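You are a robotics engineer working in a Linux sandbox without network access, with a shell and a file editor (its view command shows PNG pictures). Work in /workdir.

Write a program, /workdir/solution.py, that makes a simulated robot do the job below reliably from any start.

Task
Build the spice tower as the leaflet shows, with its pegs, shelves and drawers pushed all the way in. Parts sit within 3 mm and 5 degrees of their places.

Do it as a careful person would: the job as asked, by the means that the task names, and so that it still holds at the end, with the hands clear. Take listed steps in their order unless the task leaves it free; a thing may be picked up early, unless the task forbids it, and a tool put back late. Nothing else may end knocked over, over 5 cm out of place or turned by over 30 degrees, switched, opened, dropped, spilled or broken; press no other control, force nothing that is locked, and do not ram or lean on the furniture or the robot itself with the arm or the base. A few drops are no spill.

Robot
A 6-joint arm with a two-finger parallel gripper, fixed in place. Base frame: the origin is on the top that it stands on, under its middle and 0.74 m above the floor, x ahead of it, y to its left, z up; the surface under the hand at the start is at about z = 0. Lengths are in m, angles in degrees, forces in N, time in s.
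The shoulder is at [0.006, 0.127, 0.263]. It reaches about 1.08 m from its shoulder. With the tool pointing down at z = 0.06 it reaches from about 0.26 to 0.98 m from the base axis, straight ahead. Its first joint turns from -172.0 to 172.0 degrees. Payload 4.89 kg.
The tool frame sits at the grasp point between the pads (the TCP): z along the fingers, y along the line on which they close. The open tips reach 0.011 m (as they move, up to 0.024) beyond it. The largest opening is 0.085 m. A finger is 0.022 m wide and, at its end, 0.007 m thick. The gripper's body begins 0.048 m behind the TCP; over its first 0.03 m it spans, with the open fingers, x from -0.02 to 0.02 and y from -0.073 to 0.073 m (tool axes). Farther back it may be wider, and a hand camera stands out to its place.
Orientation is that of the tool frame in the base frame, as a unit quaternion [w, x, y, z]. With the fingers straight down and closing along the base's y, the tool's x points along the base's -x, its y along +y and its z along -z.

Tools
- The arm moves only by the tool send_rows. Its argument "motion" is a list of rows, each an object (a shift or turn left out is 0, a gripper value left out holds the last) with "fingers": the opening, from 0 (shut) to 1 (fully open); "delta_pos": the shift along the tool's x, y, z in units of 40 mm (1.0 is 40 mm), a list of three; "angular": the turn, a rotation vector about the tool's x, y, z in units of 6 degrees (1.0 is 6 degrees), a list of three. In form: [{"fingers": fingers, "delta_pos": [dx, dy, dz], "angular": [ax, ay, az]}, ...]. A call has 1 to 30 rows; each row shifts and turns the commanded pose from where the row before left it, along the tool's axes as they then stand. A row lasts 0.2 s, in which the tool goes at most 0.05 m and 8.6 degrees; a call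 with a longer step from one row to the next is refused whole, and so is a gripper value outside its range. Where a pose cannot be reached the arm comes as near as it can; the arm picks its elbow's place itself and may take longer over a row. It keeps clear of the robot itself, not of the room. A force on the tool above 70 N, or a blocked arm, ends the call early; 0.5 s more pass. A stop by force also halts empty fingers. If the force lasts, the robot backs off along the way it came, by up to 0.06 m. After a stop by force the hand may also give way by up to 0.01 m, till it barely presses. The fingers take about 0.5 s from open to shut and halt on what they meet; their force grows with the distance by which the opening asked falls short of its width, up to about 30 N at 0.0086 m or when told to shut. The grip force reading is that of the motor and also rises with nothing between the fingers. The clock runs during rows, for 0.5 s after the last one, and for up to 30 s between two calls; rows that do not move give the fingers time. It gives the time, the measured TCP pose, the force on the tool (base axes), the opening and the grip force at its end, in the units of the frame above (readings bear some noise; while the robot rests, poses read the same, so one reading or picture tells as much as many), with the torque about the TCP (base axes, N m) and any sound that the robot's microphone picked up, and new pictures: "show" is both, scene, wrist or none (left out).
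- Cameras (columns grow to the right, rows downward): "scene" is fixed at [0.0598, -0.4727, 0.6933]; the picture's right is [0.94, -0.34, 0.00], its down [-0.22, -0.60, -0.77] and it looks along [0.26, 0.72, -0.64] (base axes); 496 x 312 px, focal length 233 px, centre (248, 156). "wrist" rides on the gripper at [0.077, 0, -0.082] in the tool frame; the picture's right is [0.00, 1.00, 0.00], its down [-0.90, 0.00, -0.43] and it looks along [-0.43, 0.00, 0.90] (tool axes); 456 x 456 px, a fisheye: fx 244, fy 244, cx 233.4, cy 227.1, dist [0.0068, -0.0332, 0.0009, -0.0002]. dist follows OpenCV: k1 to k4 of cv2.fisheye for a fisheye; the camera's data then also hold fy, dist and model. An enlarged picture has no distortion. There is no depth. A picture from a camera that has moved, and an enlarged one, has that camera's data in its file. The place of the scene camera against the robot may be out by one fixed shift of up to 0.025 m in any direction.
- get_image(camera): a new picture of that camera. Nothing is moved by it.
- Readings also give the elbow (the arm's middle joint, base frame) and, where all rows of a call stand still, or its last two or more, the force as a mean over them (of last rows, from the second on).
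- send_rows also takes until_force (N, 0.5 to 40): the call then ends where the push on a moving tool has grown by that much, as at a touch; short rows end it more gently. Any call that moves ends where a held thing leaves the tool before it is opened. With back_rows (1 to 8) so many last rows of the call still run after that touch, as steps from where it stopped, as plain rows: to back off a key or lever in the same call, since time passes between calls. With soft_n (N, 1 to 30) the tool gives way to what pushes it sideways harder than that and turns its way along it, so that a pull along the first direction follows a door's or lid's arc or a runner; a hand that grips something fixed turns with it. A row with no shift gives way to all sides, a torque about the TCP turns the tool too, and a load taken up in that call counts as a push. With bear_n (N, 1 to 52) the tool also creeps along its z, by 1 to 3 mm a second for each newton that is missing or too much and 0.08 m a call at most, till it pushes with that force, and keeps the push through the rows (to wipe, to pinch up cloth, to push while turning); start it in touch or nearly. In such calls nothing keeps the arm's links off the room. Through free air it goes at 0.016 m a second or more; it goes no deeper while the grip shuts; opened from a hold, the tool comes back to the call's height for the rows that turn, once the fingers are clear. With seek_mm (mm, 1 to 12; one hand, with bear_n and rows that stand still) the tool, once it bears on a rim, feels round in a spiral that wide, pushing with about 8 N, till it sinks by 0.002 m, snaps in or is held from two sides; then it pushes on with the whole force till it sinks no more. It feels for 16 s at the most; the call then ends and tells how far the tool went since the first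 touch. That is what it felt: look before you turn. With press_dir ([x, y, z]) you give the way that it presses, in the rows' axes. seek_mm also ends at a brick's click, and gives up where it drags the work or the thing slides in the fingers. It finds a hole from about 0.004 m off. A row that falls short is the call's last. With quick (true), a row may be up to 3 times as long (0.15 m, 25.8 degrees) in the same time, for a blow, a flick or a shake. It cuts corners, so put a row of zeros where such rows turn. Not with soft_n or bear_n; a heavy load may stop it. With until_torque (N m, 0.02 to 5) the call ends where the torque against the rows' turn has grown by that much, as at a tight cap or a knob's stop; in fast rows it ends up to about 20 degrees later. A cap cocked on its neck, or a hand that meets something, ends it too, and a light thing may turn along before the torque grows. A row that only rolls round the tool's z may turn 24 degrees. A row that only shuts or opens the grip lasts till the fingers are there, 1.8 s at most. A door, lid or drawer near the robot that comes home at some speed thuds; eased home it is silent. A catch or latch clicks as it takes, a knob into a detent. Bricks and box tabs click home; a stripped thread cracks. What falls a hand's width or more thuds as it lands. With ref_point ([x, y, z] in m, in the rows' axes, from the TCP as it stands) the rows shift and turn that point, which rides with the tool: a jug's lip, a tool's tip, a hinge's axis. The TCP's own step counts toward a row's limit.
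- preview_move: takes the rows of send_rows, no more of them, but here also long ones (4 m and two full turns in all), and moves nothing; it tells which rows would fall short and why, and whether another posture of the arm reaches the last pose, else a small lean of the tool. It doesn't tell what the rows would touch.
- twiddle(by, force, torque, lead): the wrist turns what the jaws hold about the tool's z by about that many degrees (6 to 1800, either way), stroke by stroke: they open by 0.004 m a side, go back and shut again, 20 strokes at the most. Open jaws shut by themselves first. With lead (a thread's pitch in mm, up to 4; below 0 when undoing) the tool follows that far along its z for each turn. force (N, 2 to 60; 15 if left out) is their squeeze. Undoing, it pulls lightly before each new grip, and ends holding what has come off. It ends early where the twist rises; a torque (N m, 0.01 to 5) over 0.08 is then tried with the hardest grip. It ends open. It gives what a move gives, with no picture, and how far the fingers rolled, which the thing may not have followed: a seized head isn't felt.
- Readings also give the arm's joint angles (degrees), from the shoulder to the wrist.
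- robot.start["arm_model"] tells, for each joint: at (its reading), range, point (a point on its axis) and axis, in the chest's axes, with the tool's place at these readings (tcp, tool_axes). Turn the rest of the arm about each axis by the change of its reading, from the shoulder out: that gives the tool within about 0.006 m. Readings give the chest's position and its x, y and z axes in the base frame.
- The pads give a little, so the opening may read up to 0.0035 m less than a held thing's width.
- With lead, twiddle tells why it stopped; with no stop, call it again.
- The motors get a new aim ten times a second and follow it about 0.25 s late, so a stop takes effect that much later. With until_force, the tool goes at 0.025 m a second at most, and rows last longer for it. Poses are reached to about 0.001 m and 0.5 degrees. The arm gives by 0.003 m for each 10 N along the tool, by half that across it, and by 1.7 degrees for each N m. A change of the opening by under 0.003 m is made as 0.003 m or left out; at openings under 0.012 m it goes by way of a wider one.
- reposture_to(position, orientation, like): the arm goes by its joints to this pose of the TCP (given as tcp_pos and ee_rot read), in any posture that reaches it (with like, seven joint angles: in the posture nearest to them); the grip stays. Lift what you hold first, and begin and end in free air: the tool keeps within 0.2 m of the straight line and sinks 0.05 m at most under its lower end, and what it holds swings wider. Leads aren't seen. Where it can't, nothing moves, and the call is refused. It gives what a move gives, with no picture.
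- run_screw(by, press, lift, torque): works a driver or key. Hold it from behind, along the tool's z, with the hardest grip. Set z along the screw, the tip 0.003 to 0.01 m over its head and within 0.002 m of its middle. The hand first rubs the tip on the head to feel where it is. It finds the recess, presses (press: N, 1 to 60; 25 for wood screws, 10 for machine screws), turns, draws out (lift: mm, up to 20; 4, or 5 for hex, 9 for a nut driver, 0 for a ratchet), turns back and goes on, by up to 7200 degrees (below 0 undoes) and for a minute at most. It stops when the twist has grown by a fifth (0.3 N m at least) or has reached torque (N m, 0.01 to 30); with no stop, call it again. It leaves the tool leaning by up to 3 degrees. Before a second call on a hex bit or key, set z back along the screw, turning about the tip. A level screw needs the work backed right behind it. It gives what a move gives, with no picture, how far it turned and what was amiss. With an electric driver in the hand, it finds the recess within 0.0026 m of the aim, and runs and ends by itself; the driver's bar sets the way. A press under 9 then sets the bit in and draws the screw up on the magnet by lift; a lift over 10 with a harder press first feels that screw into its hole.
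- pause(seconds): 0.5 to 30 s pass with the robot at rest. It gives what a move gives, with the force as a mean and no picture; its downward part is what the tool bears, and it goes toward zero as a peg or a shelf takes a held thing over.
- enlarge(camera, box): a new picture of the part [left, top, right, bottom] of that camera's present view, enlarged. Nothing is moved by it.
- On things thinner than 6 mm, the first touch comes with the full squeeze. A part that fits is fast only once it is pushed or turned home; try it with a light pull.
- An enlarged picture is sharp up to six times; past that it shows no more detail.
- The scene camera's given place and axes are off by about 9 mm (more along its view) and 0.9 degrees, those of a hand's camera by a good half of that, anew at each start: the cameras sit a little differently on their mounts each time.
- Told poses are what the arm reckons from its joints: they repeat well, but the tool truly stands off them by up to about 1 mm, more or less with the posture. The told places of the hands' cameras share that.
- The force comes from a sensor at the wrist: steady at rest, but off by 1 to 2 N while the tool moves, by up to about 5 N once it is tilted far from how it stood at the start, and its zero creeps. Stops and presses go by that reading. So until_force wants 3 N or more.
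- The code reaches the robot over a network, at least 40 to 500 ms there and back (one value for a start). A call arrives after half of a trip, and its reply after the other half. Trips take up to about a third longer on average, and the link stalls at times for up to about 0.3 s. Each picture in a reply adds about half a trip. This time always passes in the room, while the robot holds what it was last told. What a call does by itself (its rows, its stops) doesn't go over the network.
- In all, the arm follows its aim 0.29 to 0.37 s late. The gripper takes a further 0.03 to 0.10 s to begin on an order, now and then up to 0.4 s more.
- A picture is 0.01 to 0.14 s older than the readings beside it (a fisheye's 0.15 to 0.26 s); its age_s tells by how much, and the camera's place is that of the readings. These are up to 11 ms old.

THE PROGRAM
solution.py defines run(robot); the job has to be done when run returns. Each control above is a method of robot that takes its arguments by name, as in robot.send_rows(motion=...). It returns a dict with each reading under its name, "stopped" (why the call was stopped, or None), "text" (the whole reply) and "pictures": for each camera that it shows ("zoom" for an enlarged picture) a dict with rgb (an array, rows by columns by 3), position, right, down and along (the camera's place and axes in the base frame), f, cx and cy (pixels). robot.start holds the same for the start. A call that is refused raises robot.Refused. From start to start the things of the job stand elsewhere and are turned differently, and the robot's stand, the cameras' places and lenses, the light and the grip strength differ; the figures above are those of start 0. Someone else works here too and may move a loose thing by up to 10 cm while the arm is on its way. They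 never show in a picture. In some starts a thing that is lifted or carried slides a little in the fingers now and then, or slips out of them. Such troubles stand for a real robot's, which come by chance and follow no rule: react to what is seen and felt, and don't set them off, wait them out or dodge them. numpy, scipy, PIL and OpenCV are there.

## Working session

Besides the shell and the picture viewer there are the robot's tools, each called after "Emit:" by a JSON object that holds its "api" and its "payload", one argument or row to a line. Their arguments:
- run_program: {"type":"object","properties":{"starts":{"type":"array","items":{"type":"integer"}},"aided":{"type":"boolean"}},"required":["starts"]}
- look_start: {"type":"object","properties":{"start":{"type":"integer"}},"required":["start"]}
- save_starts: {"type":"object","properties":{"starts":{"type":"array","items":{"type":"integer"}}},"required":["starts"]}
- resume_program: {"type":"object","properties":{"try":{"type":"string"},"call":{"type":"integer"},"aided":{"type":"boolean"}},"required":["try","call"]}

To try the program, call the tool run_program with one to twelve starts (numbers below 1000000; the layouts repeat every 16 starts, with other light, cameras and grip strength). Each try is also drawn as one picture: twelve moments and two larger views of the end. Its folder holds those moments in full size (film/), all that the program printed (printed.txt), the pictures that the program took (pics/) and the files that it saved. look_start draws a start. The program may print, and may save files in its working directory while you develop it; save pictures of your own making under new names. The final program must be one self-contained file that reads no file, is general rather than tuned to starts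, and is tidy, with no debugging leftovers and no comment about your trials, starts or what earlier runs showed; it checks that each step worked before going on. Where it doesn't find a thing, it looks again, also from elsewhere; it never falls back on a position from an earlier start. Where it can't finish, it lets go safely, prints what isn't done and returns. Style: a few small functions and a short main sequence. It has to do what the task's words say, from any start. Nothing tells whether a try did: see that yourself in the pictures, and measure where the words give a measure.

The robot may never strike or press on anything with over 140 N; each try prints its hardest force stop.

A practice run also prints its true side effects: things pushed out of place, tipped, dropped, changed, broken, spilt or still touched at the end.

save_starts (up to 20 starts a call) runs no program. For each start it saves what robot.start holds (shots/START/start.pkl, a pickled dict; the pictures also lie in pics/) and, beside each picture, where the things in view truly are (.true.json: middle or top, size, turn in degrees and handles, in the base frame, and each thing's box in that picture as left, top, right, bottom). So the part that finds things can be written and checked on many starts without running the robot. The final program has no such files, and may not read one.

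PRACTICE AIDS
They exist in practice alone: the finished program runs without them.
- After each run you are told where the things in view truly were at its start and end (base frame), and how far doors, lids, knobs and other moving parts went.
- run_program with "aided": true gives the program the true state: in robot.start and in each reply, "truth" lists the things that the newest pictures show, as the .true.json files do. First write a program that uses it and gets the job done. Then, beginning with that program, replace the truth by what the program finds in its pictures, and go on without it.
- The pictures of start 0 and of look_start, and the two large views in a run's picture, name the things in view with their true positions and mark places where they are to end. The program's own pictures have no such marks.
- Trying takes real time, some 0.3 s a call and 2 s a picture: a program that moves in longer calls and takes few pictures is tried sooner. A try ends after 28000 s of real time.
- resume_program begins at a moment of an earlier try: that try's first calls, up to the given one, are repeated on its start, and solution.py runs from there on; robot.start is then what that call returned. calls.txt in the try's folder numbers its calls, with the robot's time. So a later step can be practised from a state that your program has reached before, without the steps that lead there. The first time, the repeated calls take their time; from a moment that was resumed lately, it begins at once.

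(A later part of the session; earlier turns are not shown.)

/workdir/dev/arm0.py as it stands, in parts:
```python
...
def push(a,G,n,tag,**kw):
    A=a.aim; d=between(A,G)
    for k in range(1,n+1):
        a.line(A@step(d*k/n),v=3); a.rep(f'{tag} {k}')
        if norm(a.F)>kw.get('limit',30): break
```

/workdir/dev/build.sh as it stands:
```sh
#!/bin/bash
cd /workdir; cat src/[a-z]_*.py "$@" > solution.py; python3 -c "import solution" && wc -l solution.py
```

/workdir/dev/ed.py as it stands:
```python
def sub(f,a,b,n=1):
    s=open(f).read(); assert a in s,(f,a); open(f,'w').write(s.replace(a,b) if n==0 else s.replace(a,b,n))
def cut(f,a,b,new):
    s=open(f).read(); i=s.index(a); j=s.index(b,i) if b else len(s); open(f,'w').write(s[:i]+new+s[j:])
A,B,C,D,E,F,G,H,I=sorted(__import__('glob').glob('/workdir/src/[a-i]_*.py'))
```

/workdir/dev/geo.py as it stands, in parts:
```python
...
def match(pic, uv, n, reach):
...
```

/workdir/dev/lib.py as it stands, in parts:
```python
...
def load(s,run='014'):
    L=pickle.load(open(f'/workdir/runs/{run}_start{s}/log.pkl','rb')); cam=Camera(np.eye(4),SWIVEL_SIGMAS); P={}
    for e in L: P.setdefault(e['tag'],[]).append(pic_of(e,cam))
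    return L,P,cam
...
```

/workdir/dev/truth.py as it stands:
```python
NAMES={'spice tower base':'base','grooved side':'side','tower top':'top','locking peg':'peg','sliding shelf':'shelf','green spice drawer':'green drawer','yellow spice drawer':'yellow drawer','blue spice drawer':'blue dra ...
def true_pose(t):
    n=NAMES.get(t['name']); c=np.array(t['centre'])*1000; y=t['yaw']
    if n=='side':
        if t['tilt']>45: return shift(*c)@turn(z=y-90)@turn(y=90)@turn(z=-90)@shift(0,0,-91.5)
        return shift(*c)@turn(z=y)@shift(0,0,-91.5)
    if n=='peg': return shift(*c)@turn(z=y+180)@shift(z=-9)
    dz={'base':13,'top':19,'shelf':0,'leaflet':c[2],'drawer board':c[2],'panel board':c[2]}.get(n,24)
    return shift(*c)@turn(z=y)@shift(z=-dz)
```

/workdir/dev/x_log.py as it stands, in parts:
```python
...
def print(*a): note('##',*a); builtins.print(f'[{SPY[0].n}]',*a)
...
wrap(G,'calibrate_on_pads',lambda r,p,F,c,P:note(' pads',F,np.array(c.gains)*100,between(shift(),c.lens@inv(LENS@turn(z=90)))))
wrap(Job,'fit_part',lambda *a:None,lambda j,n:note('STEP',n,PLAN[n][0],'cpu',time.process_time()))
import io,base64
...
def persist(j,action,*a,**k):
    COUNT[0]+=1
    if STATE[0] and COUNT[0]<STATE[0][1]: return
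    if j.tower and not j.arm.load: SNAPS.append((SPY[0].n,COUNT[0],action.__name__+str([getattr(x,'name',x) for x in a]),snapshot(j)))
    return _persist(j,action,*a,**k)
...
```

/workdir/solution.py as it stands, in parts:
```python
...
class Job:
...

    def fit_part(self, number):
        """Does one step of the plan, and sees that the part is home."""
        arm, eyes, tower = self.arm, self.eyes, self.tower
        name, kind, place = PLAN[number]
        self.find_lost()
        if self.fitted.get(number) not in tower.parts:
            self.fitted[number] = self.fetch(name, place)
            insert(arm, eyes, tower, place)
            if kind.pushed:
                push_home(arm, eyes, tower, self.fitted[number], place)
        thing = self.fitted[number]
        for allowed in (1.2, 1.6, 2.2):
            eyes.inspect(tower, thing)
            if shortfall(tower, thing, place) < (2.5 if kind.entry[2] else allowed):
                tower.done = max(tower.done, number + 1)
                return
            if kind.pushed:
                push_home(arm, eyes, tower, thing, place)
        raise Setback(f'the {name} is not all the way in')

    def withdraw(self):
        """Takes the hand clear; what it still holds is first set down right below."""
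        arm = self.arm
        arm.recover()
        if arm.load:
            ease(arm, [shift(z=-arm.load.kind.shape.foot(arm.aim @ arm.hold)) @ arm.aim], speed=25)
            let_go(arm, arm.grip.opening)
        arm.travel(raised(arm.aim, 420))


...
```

View /workdir/view/a.png

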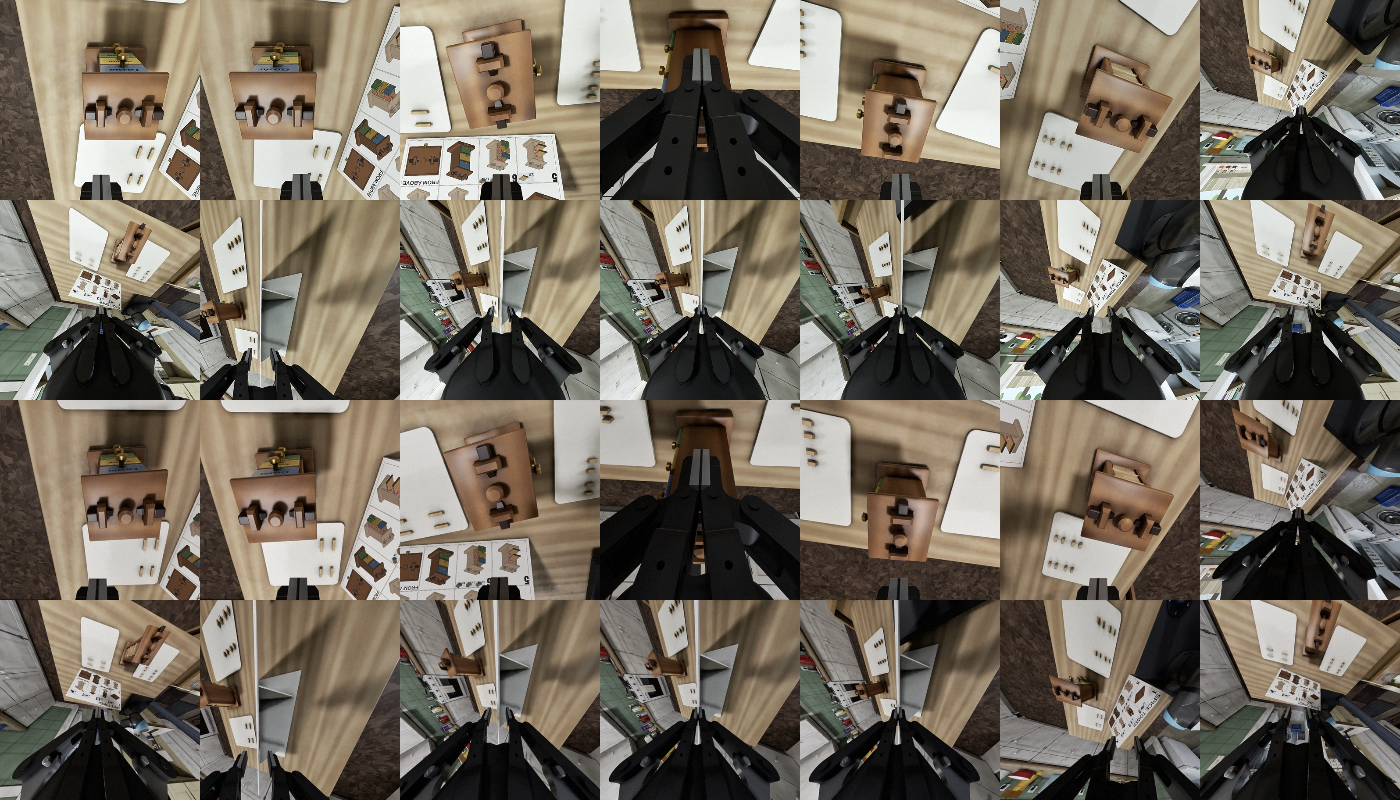

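```bash
cd /workdir; grep -n -A8 "for allowed in" /tmp/src_032/i_job.py | head -12; grep -n "\-1.2, \|overtravel\|-2.4\|for number in (" /tmp/src_032/*.py | cut -c1-170; cat > dev/t46.py <<'EOF'
"true peg errors (outward +) and top sway after each peg inspection of aided runs"
import pickle,glob,sys,re,numpy as np
for run in sorted(sum((glob.glob(f'/workdir/runs/{p}_start*') for p in sys.argv[1:]),[])):
    try: L=pickle.load(open(run+'/log.pkl','rb')); T=open(run+'/log.txt').read().split('\n')
    except Exception: continue
    if not any('tower is built' in l for l in T): continue
    out=[]; pushed=False; step=None
    for l in T:
        m=re.search(r'STEP (\d)',l)
        if m: step=int(m[1])
        if 'push_home' in l: pushed=True
        m=re.match(r'\[\d+ p(\d+) .*inspect (\w+).*\] \[ *(-?[\d.]+)',l)
        if m and m[2]=='peg' and L[int(m[1])]['done']==10:
            tr=L[int(m[1])]['truth'] or []; g=lambda n:[np.array(t['centre'])*1000 for t in tr if t['name']==n]
            b=[t for t in tr if t['name']=='spice tower base']; P=g('locking peg')
            if b and len(P)==2:
                c=np.array(b[0]['centre'])*1000; a=np.radians(b[0]['yaw']); x=np.array([np.cos(a),np.sin(a),0]); xs=sorted((p-c)@x for p in P); top=g('tower top')
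                out.append(f"{'P' if pushed else ' '}{step}:m{-float(re.search(r'\] \[ *(-?[\d.]+)',l)[1]):.1f}({-xs[0]-35:.1f},{xs[1]-35:.1f}|{(top[0]-c)@x if top else 9:+.1f})")
        if 'inspect' in l: pushed=False
    print(run[-11:],*out)
EOF
python3 dev/t46.py 030 031 032 033 | cut -c1-200
```

```text
198:        for allowed in (1.2, 1.6, 2.2):
199-            eyes.inspect(tower, thing)
200-            if shortfall(tower, thing, place) < (2.5 if kind.entry[2] else allowed):
201-                tower.done = max(tower.done, number + 1)
202-                return
203-            if kind.pushed:
204-                push_home(arm, eyes, tower, thing, place)
205-        raise Setback(f'the {name} is not all the way in')
206-
/tmp/src_032/b_hand.py:7:JOINT_RANGES = np.array([[-165, 165], [-45, 105], [14, 155], [-60, 265], [20, 160], [-172, 172]])
/tmp/src_032/b_hand.py:27:    camera = [hull(box((36,), 8, (-140, -120)), box((76,), 8, (-112, -96))), apply(LENS, box(16, 16, (-32, -5)))]
/tmp/src_032/i_job.py:228:        for number in (9, 8, 7, 4, 3):
1_start1021  4:m1.1(1.0,1.1|+0.1)  3:m1.4(1.0,1.1|+0.1) P3:m1.1(1.0,1.1|+0.1)
1_start1025  4:m1.4(2.0,1.0|+0.0) P4:m1.2(2.0,0.0|+0.0)  3:m1.8(2.0,0.0|+0.0) P3:m1.0(1.0,1.0|+0.0)
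031_start59  4:m1.3(2.1,1.1|+0.0) P4:m0.8(2.1,0.1|+0.0)  3:m1.7(2.1,0.1|+0.0) P3:m1.2(1.1,0.1|+0.0)
031_start64  4:m1.2(1.1,1.8|+0.7)  3:m1.3(1.1,1.8|+0.7) P3:m1.0(0.4,2.5|+0.7)
031_start65  4:m2.8(7.0,3.0|+0.0) P4:m0.8(7.0,1.0|+0.0)  3:m6.8(7.0,1.0|+0.0) P3:m0.8(0.0,1.0|+0.0)
031_start68  4:m1.2(1.1,1.1|+0.1)  3:m0.7(1.1,1.1|+0.1)
031_start69  4:m1.7(1.0,2.0|+1.0) P4:m0.4(2.0,1.0|+0.0)  3:m1.9(2.0,1.0|+0.0) P3:m1.2(-0.0,2.0|+0.0)
031_start70  4:m1.2(1.0,1.0|+0.0)  3:m1.2(1.0,1.0|+0.0) P3:m1.1(0.0,2.0|+0.0)
031_start71  4:m1.6(2.0,1.0|+0.0) P4:m0.9(2.0,-0.0|-1.0)  3:m1.6(2.0,-0.0|-1.0) P3:m0.8(1.0,1.0|+0.0)
032_start66  4:m1.0(2.0,1.0|+0.0)  3:m1.1(2.0,1.0|+0.0)
032_start67  4:m1.3(2.6,0.4|+0.0) P4:m0.8(2.6,0.4|+0.0)  3:m1.6(2.6,0.4|+0.0) P3:m0.8(0.4,0.4|+0.0)
032_start71  4:m1.2(1.0,1.0|+0.0) P4:m0.9(2.0,0.0|+0.0)  3:m1.9(2.0,0.0|+0.0) P3:m1.1(1.0,1.0|+0.0)
032_start72  4:m1.0(1.1,1.1|+0.1)  3:m1.1(1.1,1.1|+0.1)
032_start73  4:m1.4(2.3,1.1|-0.1) P4:m0.8(2.3,0.1|-0.1)  3:m1.9(2.3,0.1|-0.1) P3:m0.8(1.3,1.1|-0.1)
032_start74  4:m1.1(1.0,1.0|+0.0)  3:m1.0(1.0,1.0|+0.0)
032_start75  4:m1.6(1.1,1.1|+0.0) P4:m1.1(2.1,1.1|+0.0)  3:m1.7(2.1,1.1|+0.0) P3:m0.9(1.0,2.1|+0.0)
032_start77  4:m1.5(1.1,1.1|+0.0) P4:m0.9(2.1,1.1|+0.0)  3:m1.6(2.1,1.1|+0.0) P3:m0.9(0.0,1.1|+0.0)
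032_start78  4:m1.7(2.1,2.1|+0.0) P4:m0.7(2.1,1.1|+0.0)  3:m1.7(2.1,1.1|+0.0) P3:m1.2(0.0,2.1|+1.0)
032_start79  4:m1.5(1.7,0.7|+0.0) P4:m1.0(1.7,0.7|+0.0)  3:m1.2(1.7,0.7|+0.0) P3:m0.8(0.7,0.7|+0.0)
032_start80  4:m1.5(1.8,1.8|+0.0) P4:m0.8(1.8,0.4|+0.0)  3:m1.8(1.8,0.4|+0.0) P3:m1.0(1.1,1.8|+0.7)
```

```bash
cd /workdir; cat > /tmp/e4.py <<'EOF'
exec(open('dev/ed.py').read())
sub(I,'''    def fit_part(self, number):
        """Does one step of the plan, and sees that the part is home."""''','''    def fit_part(self, number, allowances=(1.2, 1.6, 2.2)):
        """Does one step of the plan, and sees that the part is home: within the next allowance after each push."""''')
sub(I,"for allowed in (1.2, 1.6, 2.2):","for allowed in allowances:")
sub(I,'''    def withdraw(self):''','''    def look_over(self):
        """Checks the drawers and the pegs once more. A push on one peg eases the other out a little, so these take turns."""
        for number in (9, 8, 7):
            self.persist(self.fit_part, number)
        for number in (4, 3, 4, 3):
            self.persist(self.fit_part, number, (1.9, 1.9, 2.2))

    def withdraw(self):''')
sub(I,'''        for number in (9, 8, 7, 4, 3):
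            job.persist(job.fit_part, number)
''','''        job.look_over()
''')
EOF
python3 /tmp/e4.py; sed -i "s/lambda j,n:note('STEP'/lambda j,n,*a:note('STEP'/" dev/x_log.py; dev/build.sh; python3 -m py_compile solution.py; diff /tmp/final_038.py solution.py; cp solution.py /tmp/final_040.py; cp -r src /tmp/src_040; md5sum solution.py
```

```text
1959 solution.py
1904,1905c1904,1905
<     def fit_part(self, number):
<         """Does one step of the plan, and sees that the part is home."""
---
>     def fit_part(self, number, allowances=(1.2, 1.6, 2.2)):
>         """Does one step of the plan, and sees that the part is home: within the next allowance after each push."""
1915c1915
<         for allowed in (1.2, 1.6, 2.2):
---
>         for allowed in allowances:
1923a1924,1930
>     def look_over(self):
>         """Checks the drawers and the pegs once more. A push on one peg eases the other out a little, so these take turns."""
>         for number in (9, 8, 7):
>             self.persist(self.fit_part, number)
>         for number in (4, 3, 4, 3):
>             self.persist(self.fit_part, number, (1.9, 1.9, 2.2))
> 
1945,1946c1952
<         for number in (9, 8, 7, 4, 3):
<             job.persist(job.fit_part, number)
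---
>         job.look_over()
d87384c2a1a284ac61f44fb8169516b2  solution.py
```

Emit:
{"api": "run_program", "payload": {
  "starts": [107,108,109,110,111,112,113,114,115,120,121]
}}

```text
start 107: the program ran to its end; ended at 1384 s after 628 calls; force stops 0; side effects: none; picture: runs/040_start107/film.png
truly, at the start (base frame, m): spice tower base middle [0.375, -0.437, 0.013], turned -158.0 degrees; grooved side middle [0.104, -0.327, 0.051], turned 89.0 degrees; locking peg middle [0.214, -0.46, 0.017], turned -62.0 degrees; sliding shelf middle [0.587, -0.307, 0.024], turned -10.0 degrees; grooved side middle [0.103, -0.379, 0.051], turned 89.0 degrees; locking peg middle [0.144, -0.454, 0.017], turned -31.0 degrees; sliding shelf middle [0.696, -0.327, 0.024], turned -10.0 degrees; tower top middle [0.028, -0.49, 0.027], turned 32.0 degrees; green spice drawer middle [0.617, -0.451, 0.032], turned -10.0 degrees; yellow spice drawer middle [0.753, -0.482, 0.03], turned 96.0 degrees; blue spice drawer middle [0.53, -0.435, 0.032], turned -10.0 degrees; spice tower leaflet middle [0.383, -0.125, 0.133], turned 2.0 degrees; tower drawer board middle [0.628, -0.389, 0.01], turned -10.0 degrees
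truly, at the end (base frame, m): spice tower base middle [0.371, -0.463, 0.013], turned -86.0 degrees; grooved side middle [0.373, -0.496, 0.118], turned -86.0 degrees; locking peg middle [0.374, -0.499, 0.209], turned -86.0 degrees; sliding shelf middle [0.366, -0.463, 0.137], turned -86.0 degrees; grooved side middle [0.369, -0.431, 0.118], turned 94.0 degrees; locking peg middle [0.368, -0.428, 0.209], turned 94.0 degrees; sliding shelf middle [0.366, -0.464, 0.079], turned -86.0 degrees; tower top middle [0.371, -0.463, 0.209], turned 94.0 degrees; green spice drawer middle [0.356, -0.464, 0.05], turned -86.0 degrees; yellow spice drawer middle [0.356, -0.465, 0.107], turned -86.0 degrees; blue spice drawer middle [0.356, -0.465, 0.165], turned -86.0 degrees; spice tower leaflet middle [0.38, -0.126, 0.133], turned 2.0 degrees
The tower is built.

start 108: the program ran to its end; ended at 1445 s after 590 calls; force stops 0; side effects: none; picture: runs/040_start108/film.png
truly, at the start (base frame, m): spice tower base middle [0.352, -0.356, 0.013], turned 44.0 degrees; grooved side middle [0.101, -0.335, 0.051], turned 92.0 degrees; locking peg middle [0.209, -0.446, 0.017], turned 87.0 degrees; sliding shelf middle [0.562, -0.319, 0.024], turned -7.0 degrees; grooved side middle [0.103, -0.387, 0.051], turned 92.0 degrees; locking peg middle [0.126, -0.511, 0.017], turned 116.0 degrees; sliding shelf middle [0.672, -0.331, 0.024], turned -7.0 degrees; tower top middle [0.032, -0.496, 0.027], turned -101.0 degrees; green spice drawer middle [0.601, -0.46, 0.032], turned -7.0 degrees; yellow spice drawer middle [0.765, -0.446, 0.028], turned -31.0 degrees; blue spice drawer middle [0.514, -0.45, 0.032], turned -7.0 degrees
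truly, at the end (base frame, m): spice tower base middle [0.36, -0.471, 0.013], turned -87.0 degrees; grooved side middle [0.362, -0.504, 0.118], turned -87.0 degrees; locking peg middle [0.359, -0.435, 0.209], turned 93.0 degrees; grooved side middle [0.359, -0.438, 0.118], turned 93.0 degrees; locking peg middle [0.363, -0.507, 0.209], turned -87.0 degrees; tower top middle [0.36, -0.471, 0.209], turned -87.0 degrees; green spice drawer middle [0.344, -0.472, 0.05], turned -86.0 degrees; yellow spice drawer middle [0.345, -0.471, 0.107], turned -86.0 degrees; blue spice drawer middle [0.346, -0.471, 0.165], turned -87.0 degrees; spice tower leaflet middle [0.39, -0.126, 0.133], turned -5.0 degrees
Setback: the blue drawer slipped out of the fingers.
The tower is built.

start 109: the program ran to its end; ended at 1375 s after 596 calls; force stops 0; side effects: none; picture: runs/040_start109/film.png
truly, at the start (base frame, m): spice tower base middle [0.452, -0.362, 0.013], turned -118.0 degrees; grooved side middle [0.21, -0.338, 0.051], turned 90.0 degrees; locking peg middle [0.263, -0.469, 0.017], turned -59.0 degrees; sliding shelf middle [0.652, -0.329, 0.024], turned -3.0 degrees; grooved side middle [0.21, -0.39, 0.051], turned 90.0 degrees; locking peg middle [0.333, -0.502, 0.017], turned 111.0 degrees; sliding shelf middle [0.762, -0.335, 0.024], turned -3.0 degrees; tower top middle [0.13, -0.533, 0.027], turned -148.0 degrees; green spice drawer middle [0.699, -0.468, 0.032], turned -3.0 degrees; yellow spice drawer middle [0.852, -0.343, 0.029], turned 180.0 degrees; blue spice drawer middle [0.611, -0.463, 0.032], turned -3.0 degrees; tower panel board middle [0.21, -0.43, 0.012], turned 0.0 degrees; spice tower leaflet middle [0.499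, -0.134, 0.133], turned 0.0 degrees; tower drawer board middle [0.703, -0.405, 0.01], turned -3.0 degrees
truly, at the end (base frame, m): spice tower base middle [0.459, -0.438, 0.013], turned -88.0 degrees; grooved side middle [0.461, -0.471, 0.118], turned -88.0 degrees; locking peg middle [0.458, -0.401, 0.209], turned 93.0 degrees; sliding shelf middle [0.455, -0.438, 0.137], turned -88.0 degrees; grooved side middle [0.458, -0.404, 0.118], turned 92.0 degrees; locking peg middle [0.461, -0.474, 0.209], turned -88.0 degrees; sliding shelf middle [0.455, -0.438, 0.079], turned -88.0 degrees; tower top middle [0.459, -0.438, 0.209], turned 92.0 degrees; green spice drawer middle [0.445, -0.438, 0.05], turned -88.0 degrees; yellow spice drawer middle [0.445, -0.438, 0.107], turned -88.0 degrees; blue spice drawer middle [0.445, -0.438, 0.165], turned -88.0 degrees; spice tower leaflet middle [0.495, -0.135, 0.133], turned 0.0 degrees
The tower is built.

start 110: the program ran to its end; ended at 1490 s after 674 calls; force stops 0; side effects: none; picture: runs/040_start110/film.png
truly, at the start (base frame, m): spice tower base middle [0.421, -0.412, 0.013], turned 63.0 degrees; grooved side middle [0.16, -0.388, 0.051], turned 90.0 degrees; locking peg middle [0.296, -0.57, 0.009], turned 80.0 degrees; sliding shelf middle [0.633, -0.377, 0.024], turned -6.0 degrees; grooved side middle [0.16, -0.44, 0.051], turned 90.0 degrees; locking peg middle [0.237, -0.565, 0.017], turned 0.0 degrees; sliding shelf middle [0.742, -0.389, 0.024], turned -6.0 degrees; tower top middle [0.064, -0.55, 0.027], turned 85.0 degrees; green spice drawer middle [0.673, -0.518, 0.032], turned -6.0 degrees; yellow spice drawer middle [0.785, -0.536, 0.032], turned -97.0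 degrees; blue spice drawer middle [0.586, -0.509, 0.032], turned -6.0 degrees; spice tower leaflet middle [0.424, -0.182, 0.133], turned -6.0 degrees
truly, at the end (base frame, m): spice tower base middle [0.422, -0.488, 0.013], turned -87.0 degrees; grooved side middle [0.424, -0.521, 0.118], turned -87.0 degrees; locking peg middle [0.424, -0.524, 0.209], turned -87.0 degrees; grooved side middle [0.421, -0.455, 0.118], turned 93.0 degrees; locking peg middle [0.42, -0.452, 0.209], turned 93.0 degrees; tower top middle [0.422, -0.488, 0.209], turned 93.0 degrees; green spice drawer middle [0.408, -0.489, 0.05], turned -87.0 degrees; yellow spice drawer middle [0.408, -0.488, 0.107], turned -87.0 degrees; blue spice drawer middle [0.408, -0.489, 0.165], turned -87.0 degrees; spice tower leaflet middle [0.423, -0.182, 0.133], turned -6.0 degrees
The tower is built.

start 111: the program ran to its end; ended at 3209 s after 969 calls; force stops 0; side effects: none; picture: runs/040_start111/film.png
truly, at the start (base frame, m): spice tower base middle [0.462, -0.367, 0.013], turned -72.0 degrees; grooved side middle [0.215, -0.385, 0.051], turned 89.0 degrees; locking peg middle [0.29, -0.48, 0.017], turned 162.0 degrees; sliding shelf middle [0.637, -0.377, 0.024], turned 10.0 degrees; grooved side middle [0.214, -0.437, 0.051], turned 89.0 degrees; locking peg middle [0.322, -0.568, 0.017], turned 84.0 degrees; sliding shelf middle [0.745, -0.357, 0.024], turned 10.0 degrees; tower top middle [0.177, -0.551, 0.027], turned 178.0 degrees; green spice drawer middle [0.715, -0.501, 0.032], turned 10.0 degrees; yellow spice drawer middle [0.825, -0.494, 0.032], turned 111.0 degrees; blue spice drawer middle [0.628, -0.516, 0.032], turned 10.0 degrees; spice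 tower leaflet middle [0.46, -0.18, 0.133], turned 0.0 degrees; tower panel board middle [0.214, -0.477, 0.012], turned -1.0 degrees; tower drawer board middle [0.704, -0.439, 0.01], turned 10.0 degrees
truly, at the end (base frame, m): spice tower base middle [0.464, -0.368, 0.013], turned -68.0 degrees; grooved side middle [0.476, -0.398, 0.118], turned -68.0 degrees; locking peg middle [0.48, -0.406, 0.209], turned -66.0 degrees; sliding shelf middle [0.457, -0.371, 0.079], turned -67.0 degrees; grooved side middle [0.452, -0.337, 0.118], turned 112.0 degrees; locking peg middle [0.45, -0.333, 0.209], turned 114.0 degrees; sliding shelf middle [0.46, -0.37, 0.137], turned -68.0 degrees; tower top middle [0.464, -0.368, 0.209], turned 112.0 degrees; green spice drawer middle [0.715, -0.501, 0.032], turned 10.0 degrees; yellow spice drawer middle [0.825, -0.494, 0.032], turned 111.0 degrees; blue spice drawer middle [0.628, -0.516, 0.032], turned 10.0 degrees; tower panel board middle [0.214, -0.477, 0.012], turned -1.0 degrees
Setback: the shelf is not in its place.
Setback: the shelf is nowhere to be seen.
Setback: the shelf is nowhere to be seen.
Setback: the shelf is nowhere to be seen.
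Setback: the shelf is nowhere to be seen.
Not done: shelf, green drawer, yellow drawer, blue drawer

start 112: the program ran to its end; ended at 1575 s after 609 calls; force stops 0; side effects: none; picture: runs/040_start112/film.png
truly, at the start (base frame, m): spice tower base middle [0.617, 0.032, 0.013], turned -81.0 degrees; grooved side middle [0.437, -0.114, 0.051], turned 128.0 degrees; locking peg middle [0.616, -0.11, 0.007], turned -63.0 degrees; sliding shelf middle [0.754, 0.189, 0.024], turned 44.0 degrees; grooved side middle [0.469, -0.155, 0.051], turned 128.0 degrees; locking peg middle [0.546, -0.176, 0.017], turned -171.0 degrees; sliding shelf middle [0.834, 0.265, 0.024], turned 44.0 degrees; tower top middle [0.465, -0.281, 0.027], turned -28.0 degrees; green spice drawer middle [0.888, 0.128, 0.032], turned 44.0 degrees; yellow spice drawer middle [0.962, 0.284, 0.029], turned -72.0 degrees; blue spice drawer middle [0.824, 0.068, 0.032], turned 44.0 degrees; spice tower leaflet middle [0.478, 0.22, 0.133], turned 54.0 degrees; tower panel board middle [0.494, -0.187, 0.012], turned 38.0 degrees
truly, at the end (base frame, m): spice tower base middle [0.654, 0.008, 0.013], turned -44.0 degrees; grooved side middle [0.63, 0.031, 0.118], turned 136.0 degrees; locking peg middle [0.68, -0.017, 0.209], turned -44.0 degrees; sliding shelf middle [0.65, 0.005, 0.079], turned -44.0 degrees; grooved side middle [0.678, -0.015, 0.118], turned -44.0 degrees; locking peg middle [0.664, 0.198, 0.012], turned -35.0 degrees; sliding shelf middle [0.65, 0.005, 0.137], turned -44.0 degrees; tower top middle [0.654, 0.007, 0.209], turned 136.0 degrees; green spice drawer middle [0.644, -0.003, 0.05], turned -44.0 degrees; yellow spice drawer middle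 [1.053, 0.348, 0.024], turned -72.0 degrees; blue spice drawer middle [0.824, 0.068, 0.032], turned 44.0 degrees
Setback: the peg slipped out of the fingers.
Setback: the peg is not in its place.
Setback: the shelf is not where it was.
Setback: the yellow drawer is not where it was.
Setback: the yellow drawer cannot be taken the right way.
Setback: the yellow drawer cannot be taken the right way.
Setback: the yellow drawer cannot be taken the right way.
Setback: the yellow drawer cannot be taken the right way.
Setback: the yellow drawer cannot be taken the right way.
Setback: the yellow drawer cannot be taken the right way.
Setback: the yellow drawer cannot be taken the right way.
Setback: the yellow drawer cannot be taken the right way.
Setback: the yellow drawer cannot be taken the right way.
Setback: the yellow drawer cannot be taken the right way.
Setback: the yellow drawer cannot be taken the right way.
Not done: yellow drawer, blue drawer

start 113: the program ran to its end; ended at 1398 s after 538 calls; force stops 0; side effects: none; picture: runs/040_start113/film.png
truly, at the start (base frame, m): spice tower base middle [0.386, -0.52, 0.013], turned -76.0 degrees; grooved side middle [0.338, -0.748, 0.051], turned -177.0 degrees; locking peg middle [0.469, -0.704, 0.017], turned -40.0 degrees; sliding shelf middle [0.357, -0.312, 0.024], turned 92.0 degrees; grooved side middle [0.39, -0.744, 0.051], turned -177.0 degrees; locking peg middle [0.487, -0.637, 0.017], turned 93.0 degrees; sliding shelf middle [0.354, -0.202, 0.024], turned 92.0 degrees; tower top middle [0.53, -0.832, 0.027], turned -31.0 degrees; green spice drawer middle [0.491, -0.252, 0.032], turned 92.0 degrees; yellow spice drawer middle [0.494, -0.1, 0.028], turned 98.0 degrees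; blue spice drawer middle [0.494, -0.34, 0.032], turned 92.0 degrees; tower drawer board middle [0.428, -0.254, 0.01], turned 92.0 degrees
truly, at the end (base frame, m): spice tower base middle [0.409, -0.498, 0.013], turned 0.0 degrees; grooved side middle [0.442, -0.498, 0.118], turned 0.0 degrees; locking peg middle [0.446, -0.498, 0.209], turned 0.0 degrees; sliding shelf middle [0.409, -0.503, 0.079], turned 0.0 degrees; grooved side middle [0.376, -0.498, 0.118], turned -180.0 degrees; locking peg middle [0.373, -0.498, 0.209], turned -180.0 degrees; tower top middle [0.409, -0.498, 0.209], turned -180.0 degrees; green spice drawer middle [0.409, -0.514, 0.05], turned 1.0 degrees; yellow spice drawer middle [0.409, -0.513, 0.107], turned 0.0 degrees; blue spice drawer middle [0.409, -0.513, 0.165], turned 0.0 degrees; spice tower leaflet middle [0.131, -0.569, 0.133], turned 100.0 degrees
The tower is built.

start 114: the program ran to its end; ended at 1408 s after 575 calls; force stops 0; side effects: none; picture: runs/040_start114/film.png
truly, at the start (base frame, m): spice tower base middle [0.467, -0.46, 0.013], turned 164.0 degrees; grooved side middle [0.21, -0.388, 0.051], turned 90.0 degrees; locking peg middle [0.355, -0.42, 0.013], turned -166.0 degrees; sliding shelf middle [0.689, -0.395, 0.024], turned -13.0 degrees; grooved side middle [0.21, -0.44, 0.051], turned 90.0 degrees; locking peg middle [0.305, -0.522, 0.017], turned 67.0 degrees; sliding shelf middle [0.796, -0.42, 0.024], turned -13.0 degrees; tower top middle [0.112, -0.543, 0.027], turned 136.0 degrees; green spice drawer middle [0.712, -0.54, 0.032], turned -13.0 degrees; yellow spice drawer middle [0.856, -0.585, 0.029], turned 25.0 degrees; blue spice drawer middle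 [0.627, -0.521, 0.032], turned -13.0 degrees; tower panel board middle [0.21, -0.48, 0.012], turned 0.0 degrees; water bottle middle [-0.26, -0.45, 0.167], turned -180.0 degrees; fish oil capsule middle [-0.263, -0.73, 0.07], turned 92.0 degrees; pill dish middle [-0.28, -0.73, 0.071], turned 90.0 degrees
truly, at the end (base frame, m): spice tower base middle [0.469, -0.46, 0.013], turned -90.0 degrees; grooved side middle [0.469, -0.492, 0.118], turned -90.0 degrees; locking peg middle [0.469, -0.495, 0.209], turned -90.0 degrees; sliding shelf middle [0.464, -0.459, 0.079], turned -90.0 degrees; grooved side middle [0.469, -0.426, 0.118], turned 90.0 degrees; locking peg middle [0.469, -0.423, 0.209], turned 90.0 degrees; sliding shelf middle [0.464, -0.459, 0.137], turned -90.0 degrees; tower top middle [0.469, -0.46, 0.209], turned 90.0 degrees; green spice drawer middle [0.454, -0.459, 0.05], turned -90.0 degrees; yellow spice drawer middle [0.454, -0.459, 0.107], turned -90.0 degrees; blue spice drawer middle [0.454, -0.46, 0.165], turned -90.0 degrees; spice tower leaflet middle [0.507, -0.184, 0.133], turned -6.0 degrees
The tower is built.

start 115: the program ran to its end; ended at 2706 s after 725 calls; force stops 0; side effects: none; picture: runs/040_start115/film.png
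truly, at the start (base frame, m): spice tower base middle [0.457, -0.447, 0.013], turned 106.0 degrees; grooved side middle [0.21, -0.388, 0.051], turned 90.0 degrees; locking peg middle [0.351, -0.454, 0.007], turned -86.0 degrees; sliding shelf middle [0.666, -0.395, 0.024], turned -6.0 degrees; grooved side middle [0.21, -0.44, 0.051], turned 90.0 degrees; locking peg middle [0.321, -0.553, 0.017], turned -46.0 degrees; sliding shelf middle [0.775, -0.406, 0.024], turned -6.0 degrees; tower top middle [0.136, -0.585, 0.027], turned 29.0 degrees; green spice drawer middle [0.707, -0.536, 0.032], turned -6.0 degrees; yellow spice drawer middle [0.855, -0.59, 0.028], turned -29.0 degrees; blue spice drawer middle [0.62, -0.527, 0.032], turned -6.0 degrees; tower panel board middle [0.21, -0.48, 0.012], turned 0.0 degrees; spice tower leaflet middle [0.465, -0.181, 0.133], turned 5.0 degrees
truly, at the end (base frame, m): spice tower base middle [0.457, -0.446, 0.013], turned 105.0 degrees; grooved side middle [0.449, -0.415, 0.118], turned 105.0 degrees; locking peg middle [0.445, -0.673, 0.006], turned 57.0 degrees; sliding shelf middle [0.666, -0.395, 0.024], turned -6.0 degrees; grooved side middle [0.466, -0.478, 0.118], turned -75.0 degrees; locking peg middle [0.394, -0.594, 0.011], turned -3.0 degrees; sliding shelf middle [0.775, -0.406, 0.024], turned -6.0 degrees; tower top middle [0.458, -0.447, 0.209], turned 105.0 degrees; green spice drawer middle [0.707, -0.536, 0.032], turned -6.0 degrees; yellow spice drawer middle [0.398, -0.592, 0.024], turned -30.0 degrees; blue spice drawer middle [0.62, -0.527, 0.032], turned -6.0 degrees; tower panel board middle [0.21, -0.48, 0.012], turned 0.0 degrees
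Setback: the peg slipped out of the fingers.
Setback: the peg is nowhere to be seen.
Setback: the peg is nowhere to be seen.
Setback: the peg is nowhere to be seen.
Setback: the peg is not in its place.
Setback: the peg is not where it was.
Not done: peg, peg, shelf, shelf, green drawer, yellow drawer, blue drawer

start 120: the program ran to its end; ended at 3722 s after 1112 calls; force stops 0; side effects: ch drawer yellow on the floor; picture: runs/040_start120/film.png
truly, at the start (base frame, m): spice tower base middle [0.36, -0.477, 0.013], turned -173.0 degrees; grooved side middle [0.11, -0.388, 0.051], turned 90.0 degrees; locking peg middle [0.225, -0.534, 0.017], turned 107.0 degrees; sliding shelf middle [0.546, -0.376, 0.024], turned 2.0 degrees; grooved side middle [0.11, -0.44, 0.051], turned 90.0 degrees; locking peg middle [0.263, -0.483, 0.007], turned -162.0 degrees; sliding shelf middle [0.656, -0.372, 0.024], turned 2.0 degrees; tower top middle [0.06, -0.54, 0.027], turned 0.0 degrees; green spice drawer middle [0.607, -0.51, 0.032], turned 2.0 degrees; yellow spice drawer middle [0.744, -0.524, 0.03], turned -2.0 degrees; blue spice drawer middle [0.519, -0.513, 0.032], turned 2.0 degrees; tower panel board middle [0.11, -0.48, 0.012], turned 0.0 degrees
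truly, at the end (base frame, m): spice tower base middle [0.359, -0.483, 0.013], turned -86.0 degrees; grooved side middle [0.361, -0.516, 0.118], turned -86.0 degrees; locking peg middle [0.357, -0.447, 0.209], turned 94.0 degrees; grooved side middle [0.357, -0.45, 0.118], turned 94.0 degrees; locking peg middle [0.362, -0.519, 0.209], turned -86.0 degrees; tower top middle [0.359, -0.483, 0.209], turned -86.0 degrees; blue spice drawer middle [0.52, -0.508, 0.032], turned 7.0 degrees; spice tower leaflet middle [0.377, -0.172, 0.133], turned -6.0 degrees
Setback: the yellow drawer slipped out of the fingers.
Setback: the yellow drawer cannot be taken the right way.
Setback: the yellow drawer cannot be taken the right way.
Setback: the yellow drawer cannot be taken the right way.
Setback: the yellow drawer cannot be taken the right way.
Setback: the yellow drawer cannot be taken the right way.
Setback: the yellow drawer cannot be taken the right way.
Setback: the yellow drawer cannot be taken the right way.
Setback: the yellow drawer is nowhere to be seen.
Setback: the yellow drawer is nowhere to be seen.
Not done: yellow drawer, blue drawer
Setback: the leaflet slipped out of the fingers.

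start 121: the program ran to its end; ended at 1487 s after 598 calls; force stops 0; side effects: none; picture: runs/040_start121/film.png
truly, at the start (base frame, m): spice tower base middle [0.386, -0.461, 0.013], turned 81.0 degrees; grooved side middle [0.388, -0.69, 0.051], turned 180.0 degrees; locking peg middle [0.509, -0.535, 0.007], turned -54.0 degrees; sliding shelf middle [0.384, -0.26, 0.024], turned 92.0 degrees; grooved side middle [0.44, -0.69, 0.051], turned 180.0 degrees; locking peg middle [0.515, -0.626, 0.017], turned -128.0 degrees; sliding shelf middle [0.38, -0.15, 0.024], turned 92.0 degrees; tower top middle [0.54, -0.74, 0.027], turned 90.0 degrees; green spice drawer middle [0.518, -0.2, 0.032], turned 92.0 degrees; yellow spice drawer middle [0.499, -0.017, 0.024], turned -88.0 degrees; blue spice drawer middle [0.521, -0.288, 0.032], turned 92.0 degrees; tower drawer board middle [0.455, -0.203, 0.01], turned 92.0 degrees
truly, at the end (base frame, m): spice tower base middle [0.487, -0.444, 0.013], turned 3.0 degrees; grooved side middle [0.52, -0.442, 0.118], turned 3.0 degrees; locking peg middle [0.523, -0.442, 0.209], turned 3.0 degrees; sliding shelf middle [0.487, -0.448, 0.079], turned 3.0 degrees; grooved side middle [0.454, -0.445, 0.118], turned -177.0 degrees; locking peg middle [0.451, -0.445, 0.209], turned -177.0 degrees; sliding shelf middle [0.487, -0.448, 0.137], turned 3.0 degrees; tower top middle [0.487, -0.443, 0.209], turned -178.0 degrees; green spice drawer middle [0.487, -0.458, 0.05], turned 3.0 degrees; yellow spice drawer middle [0.487, -0.458, 0.107], turned 3.0 degrees; blue spice drawer middle [0.487, -0.458, 0.165], turned 3.0 degrees; spice tower leaflet middle [0.175, -0.486, 0.133], turned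 84.0 degrees
The tower is built.
```

```bash
cd /workdir; for n in 111 112 115 120; do echo == $n $(ls runs/040_start$n/pics/*.png | wc -l) $(wc -l < runs/040_start$n/calls.txt); done; head -3 runs/040_start111/calls.txt; ls runs/040_start111/pics | sed -n 1,8p; cat runs/040_start111/pics/$(ls runs/040_start111/pics | grep json | sed -n 40p); cat dev/resume.py; cat dev/lib.py; cat dev/show2.py | head -30
```

```text
== 111 414 969
== 112 200 609
== 115 316 725
== 120 347 1112
1 2.0 s send_rows
2 6.8 s send_rows
3 7.0 s get_image
000_scene.json
000_scene.png
000_wrist.json
000_wrist.png
004_wrist.json
004_wrist.png
006_wrist.json
006_wrist.png
{"position": [0.7631, -0.2625, 0.2288], "right": [0.9849, -0.1732, -0.0026], "down": [-0.1371, -0.7886, 0.5994], "along": [-0.1058, -0.5901, -0.8004], "f": 361.5, "cx": 220.1, "cy": 345.1, "age_s": 0.166}"resume.py run [call] : lists snapshots, or builds solution.py to resume from the last one at or before the call"
import pickle,sys,base64,os
S=pickle.load(open(f'/workdir/runs/{sys.argv[1]}/snaps.pkl','rb'))
if len(sys.argv)<3: print([(s[0],s[2]) for s in S]); sys.exit()
s=[s for s in S if s[0]<=int(sys.argv[2])][-1]
open('/workdir/dev/x_state.py','w').write(f"\nSTATE[0]=pickle.loads(base64.b64decode({base64.b64encode(pickle.dumps(s))!r}))\n")
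os.system('/workdir/dev/build.sh dev/x_log.py dev/x_state.py '+' '.join(sys.argv[3:])); print('resume at call',s[0],s[2])
import glob,pickle,sys,time,json
def _load(g):
    for f in sorted(glob.glob('/workdir/src/[a-z]_*.py')):
        exec(compile(open(f).read(),f,'exec'),g)
_load(globals())
np.set_printoptions(precision=2,suppress=True,linewidth=170)
def tile(ims,cols,path='/workdir/view/a.png'):
    h=max(i.shape[0] for i in ims); w=max(i.shape[1] for i in ims)
    M=np.zeros((h*((len(ims)+cols-1)//cols),w*cols,3),np.uint8)
    for k,i in enumerate(ims): M[k//cols*h:k//cols*h+i.shape[0],k%cols*w:k%cols*w+i.shape[1]]=i
    cv2.imwrite(path,M[...,::-1])
exec(open('/workdir/dev/truth.py').read())
KINDS={'base':BASE,'side':SIDE,'top':TOP,'peg':PEG,'shelf':SHELF,'leaflet':LEAFLET,**BOARDS,**{c+' drawer':k for c,k in DRAWERS.items()}}
def survey_dir(l): return f'/workdir/runs/010_start{l}' if l<4 else f'/workdir/runs/011_start{l+16}'
def layout(l):
    T=[Thing(n,KINDS.get(n,DRAWER),p) for n,p in pickle.load(open(survey_dir(l)+'/things.pkl','rb'))]
    T=[t for t in T if t.name!='leaflet']+[t for t in T if t.name=='leaflet'][:1]
    for t in T:
        if t.name=='peg' and t.pose[2,3]<-1: t.pose=shift(z=9)@t.pose@turn(x=90)@shift(z=-9)
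    if l==3: [t for t in T if 'yellow' in t.name][0].pose=shift(856,-589,4)@turn(z=-29)
    return T
def why(arm,pose,width,ignore=None):
    q=joints_for(pose)
    if q is None:
        R=JOINT_RANGES.copy(); JOINT_RANGES[:]=[-999,999]; q=joints_for(pose); JOINT_RANGES[:]=R
        return f'ik{None if q is None else [(i+1,round(v)) for i,v in enumerate(q) if not R[i,0]<=v<=R[i,1]]}'
    g=arm.clearance(pose,width,ignore)
    if g>0: return ''
    T=arm.things; out=[]; H=globals()['SAFE_HEIGHT']; globals()['SAFE_HEIGHT']=-1e4
    for t in [None]+T:
        if t is ignore and t: continue
        arm.things=[t] if t else []
        h=arm.clearance(pose,width)
        if h<=0: out.append(f"{t.name if t else 'table'}{h:.0f}")
        if h<=0 and not t: break
    arm.things=T; globals()['SAFE_HEIGHT']=H
    return ','.join(out) or f'zone{g:.0f}' 
def why_take(arm,t,pose,k):
    tool=pose@k.pose
    for i,(p,w) in enumerate([(tool,k.width),(shift(z=25)@tool,k.width)]+[(tool@shift(z=-b),k.opening) for b in (0,30,60)]):
        r=why(arm,p,w,t)
        if r: return f'{i}:{r}'
    return 'ok' 
def survey_log(l): return pickle.load(open(survey_dir(l)+'/log.pkl','rb'))
class Fake:
    def __init__(s,l): s.start=pickle.load(open(f'/workdir/shots/{l}/start.pkl','rb'))
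def pic_of(e,cam):
    p=Picture(e['pic'],cam,e['T'],e['w']); p.rgb=e['pic']['rgb']; return p
def overlay(p,items,others=(),sc=1.0,colour=(0,255,255)):
    im=cv2.resize(p.rgb,None,fx=sc,fy=sc,interpolation=cv2.INTER_CUBIC); im=(255*(im/255)**0.7).astype(np.uint8)
    for k,(shape,pose) in enumerate(items):
        for q in Outline(shape,pose,p,[*others,*items[:k],*items[k+1:]]).pixels*sc:
            if sc>1.2: cv2.circle(im,tuple(q.astype(int)),1,colour,-1)
            else: im[int(q[1]),int(q[0])]=colour
    return im
def perr(shape,a,b,sym=()):
    "middle error in world, rotation error deg (min over symmetries)"
    d=apply(a,shape.middle)-apply(b,shape.middle)
    r=min((between(b@S,a)[3:] for S in (np.eye(4),*sym)),key=norm)
    return np.r_[d,r]
def load(s,run='014'):
    L=pickle.load(open(f'/workdir/runs/{run}_start{s}/log.pkl','rb')); cam=Camera(np.eye(4),SWIVEL_SIGMAS); P={}
    for e in L: P.setdefault(e['tag'],[]).append(pic_of(e,cam))
    return L,P,cam
def middles(s,run='014'):
    "true middles by name from all the truths in the log"
    d={}
    for e in pickle.load(open(f'/workdir/runs/{run}_start{s}/log.pkl','rb')):
        for t in e['truth'] or []:
            n=NAMES.get(t['name']); c=np.array(t['centre'])*1000
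            if n and not any(norm(c-x[0])<15 for x in d.get(n,[])): d.setdefault(n,[]).append((c,t))
    return d
def show(res,kind,tr,n=3):
    out=[]; seen=[]
    for r,q in res:
        m=apply(q,kind.shape.middle)
        if any(norm(m-x)<25 for x in seen): continue
        seen.append(m); d=min(norm(m-x) for x in tr); out.append(f"{r*100:.0f}"+(f'*{d:.0f}' if d<25 else ''))
    return ' '.join(out[:n])

MULTS={'':None,'over':(1.5,1.5,1.5),'pink':(1.15,0.97,0.85),'cyan':(0.85,1,1.1),'dark':(.6,.6,.6)}
def hues(t): return t@HUES
class Run:
    def __init__(s,d,mult=None):
        s.L=pickle.load(open(f'/workdir/runs/{d}/log.pkl','rb')); s.mult=mult; s.gains=np.ones(3)
        if s.L and s.L[0]['tag']=='': c=Camera(None,None); calibrate_on_table(c,[s.pic(i) for i in range(3)]); s.gains=c.gains
    def pic(s,i,cam=None):
        e=s.L[i]
        if e['pic']['rgb'].ndim<3:
            e['pic']['rgb']=cv2.imdecode(e['pic']['rgb'],1)
            if s.mult is not None: e['pic']['rgb']=(e['pic']['rgb']*np.array(s.mult)).clip(0,255).astype(np.uint8)
        return pic_of(e,cam or Camera(e['lens'] if 'lens' in e else e['error']@LENS@turn(z=90),ARM_SIGMAS,s.gains))
    def things(s,i): return [Thing(n,{**KINDS,'stand':STAND}[n],p,l) for n,p,l in s.L[i]['things']]
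    def truth(s,i,name): return [t for t in s.L[i]['truth'] or [] if NAMES.get(t['name'])==name]
def plan_view(things,centre,marks=(),half=330,px=450):
    im=np.full((px,px,3),255,np.uint8); f=lambda p:np.int32((np.asarray(p)[...,:2]-centre[:2])*(1,-1)*px/2/half+px/2)
    for t in sorted(things,key=lambda t:t.middle[2]):
        for pc in t.kind.shape.pieces:
            q=apply(t.pose,pc); c=int(220-min(q[:,2].max(),230)*.8); h=cv2.convexHull(f(q)); cv2.fillConvexPoly(im,h,(c,c,min(255,c+30))); cv2.polylines(im,[h],True,(0,0,0),1)
    for shape,pose,col in marks:
        for pc in shape.pieces: cv2.polylines(im,[cv2.convexHull(f(apply(pose,pc)))],True,col,1)
    return im
"show2.py run:i ... : pictures of several runs with the believed things drawn in (raw with r suffix)"
exec(open('/workdir/dev/lib.py').read())
ims=[]; RS={}
for a in sys.argv[1:]:
    r,i=a.split(':'); raw=i.endswith('r'); i=int(i.rstrip('r')); R=RS[r]=RS.get(r) or Run(r)
    p=R.pic(i); e=R.L[i]; T=R.things(i); n=R.L[min(i+1,len(R.L)-1)]
    it=[(t.kind.shape,t.pose) for t in T if not t.lost and t.name not in ('stand',*BOARDS) and not (t.name==e['load'])]
    if e['load']: it.append((KINDS[e['load']].shape,e['T']@(n['hold'] if n['load'] else e['hold'])))
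    im=overlay(p,[] if raw else it); cv2.putText(im,f"{a} {e['tag']}",(4,14),0,.5,(255,0,255),1); ims.append(im)
tile(ims,min(3,len(ims)))
```

View /workdir/runs/040_start120/film.png

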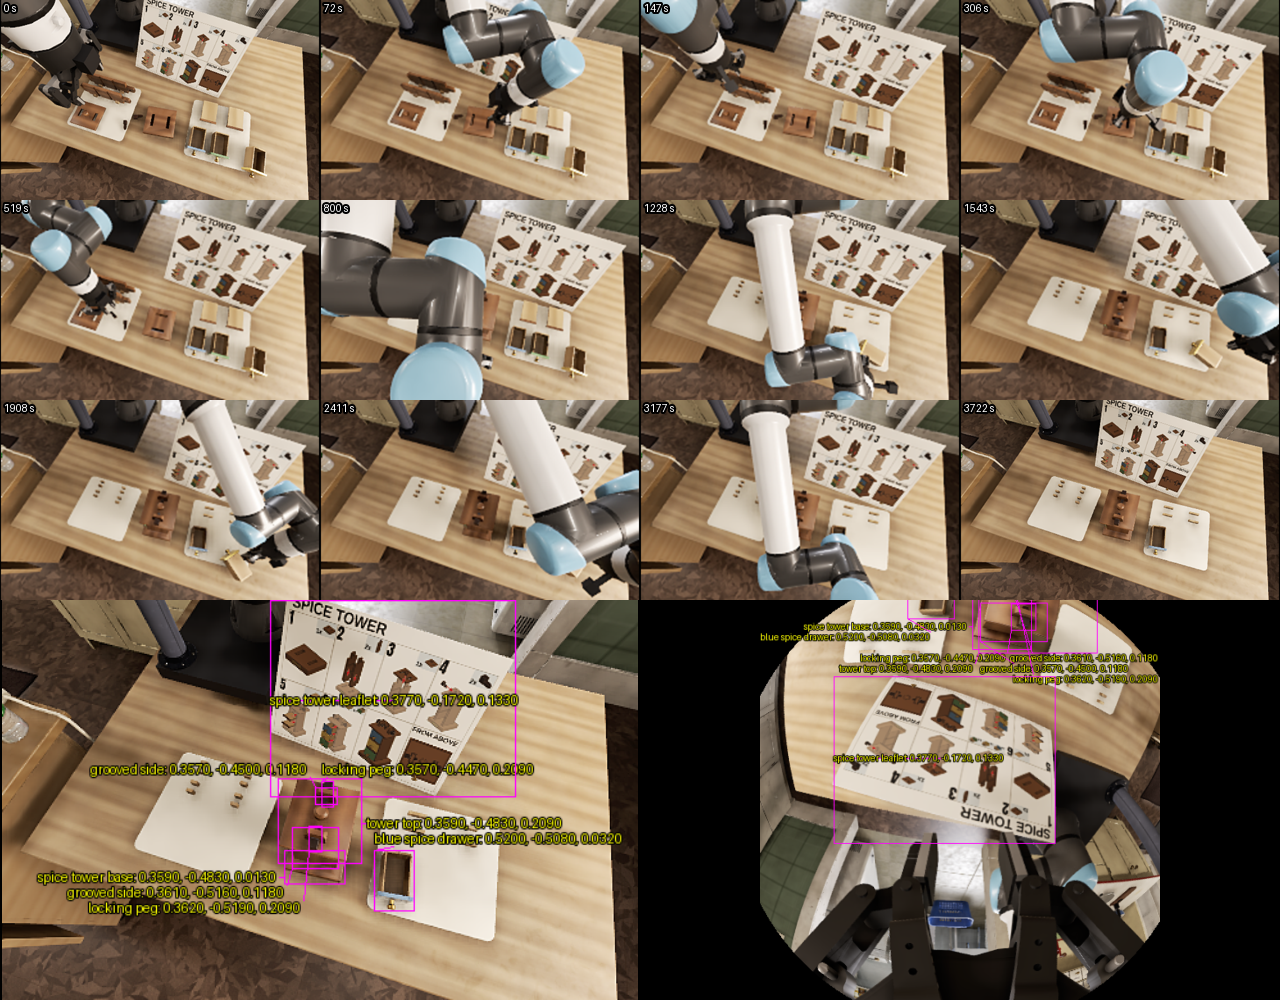

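```bash
cd /workdir; cat > dev/sheet.py <<'EOF'
"sheet.py run from to stride [px cols]: contact sheet of a run's own pictures (by order)"
import sys,glob,cv2,numpy as np
r,a,b,s=sys.argv[1],*map(int,sys.argv[2:5]); px=int(sys.argv[5]) if len(sys.argv)>5 else 170; cols=int(sys.argv[6]) if len(sys.argv)>6 else 8
fs=sorted(glob.glob(f'/workdir/runs/{r}/pics/*.png'),key=lambda f:int(f.split('/')[-1].split('_')[0]))[2:]
calls=[l.split()[0] for l in open(f'/workdir/runs/{r}/calls.txt') if l.split()[-1] in('enlarge','get_image')]
ims=[]
for k in range(a,min(b,len(fs)),s):
    im=cv2.resize(cv2.imread(fs[k]),(px,px),interpolation=cv2.INTER_AREA); cv2.putText(im,f'{k} c{calls[k] if k<len(calls) else "?"}',(2,11),0,.42,(255,0,255),1); ims.append(im)
ims+=[0*ims[0]]*(-len(ims)%cols)
cv2.imwrite('/workdir/view/a.png',np.vstack([np.hstack(ims[k:k+cols]) for k in range(0,len(ims),cols)])); print(len(fs),len(calls))
EOF
python3 dev/sheet.py 040_start111 104 136 1; cp view/a.png view/b.png; python3 dev/sheet.py 040_start112 104 144 1
```

```text
412 412
198 198
```

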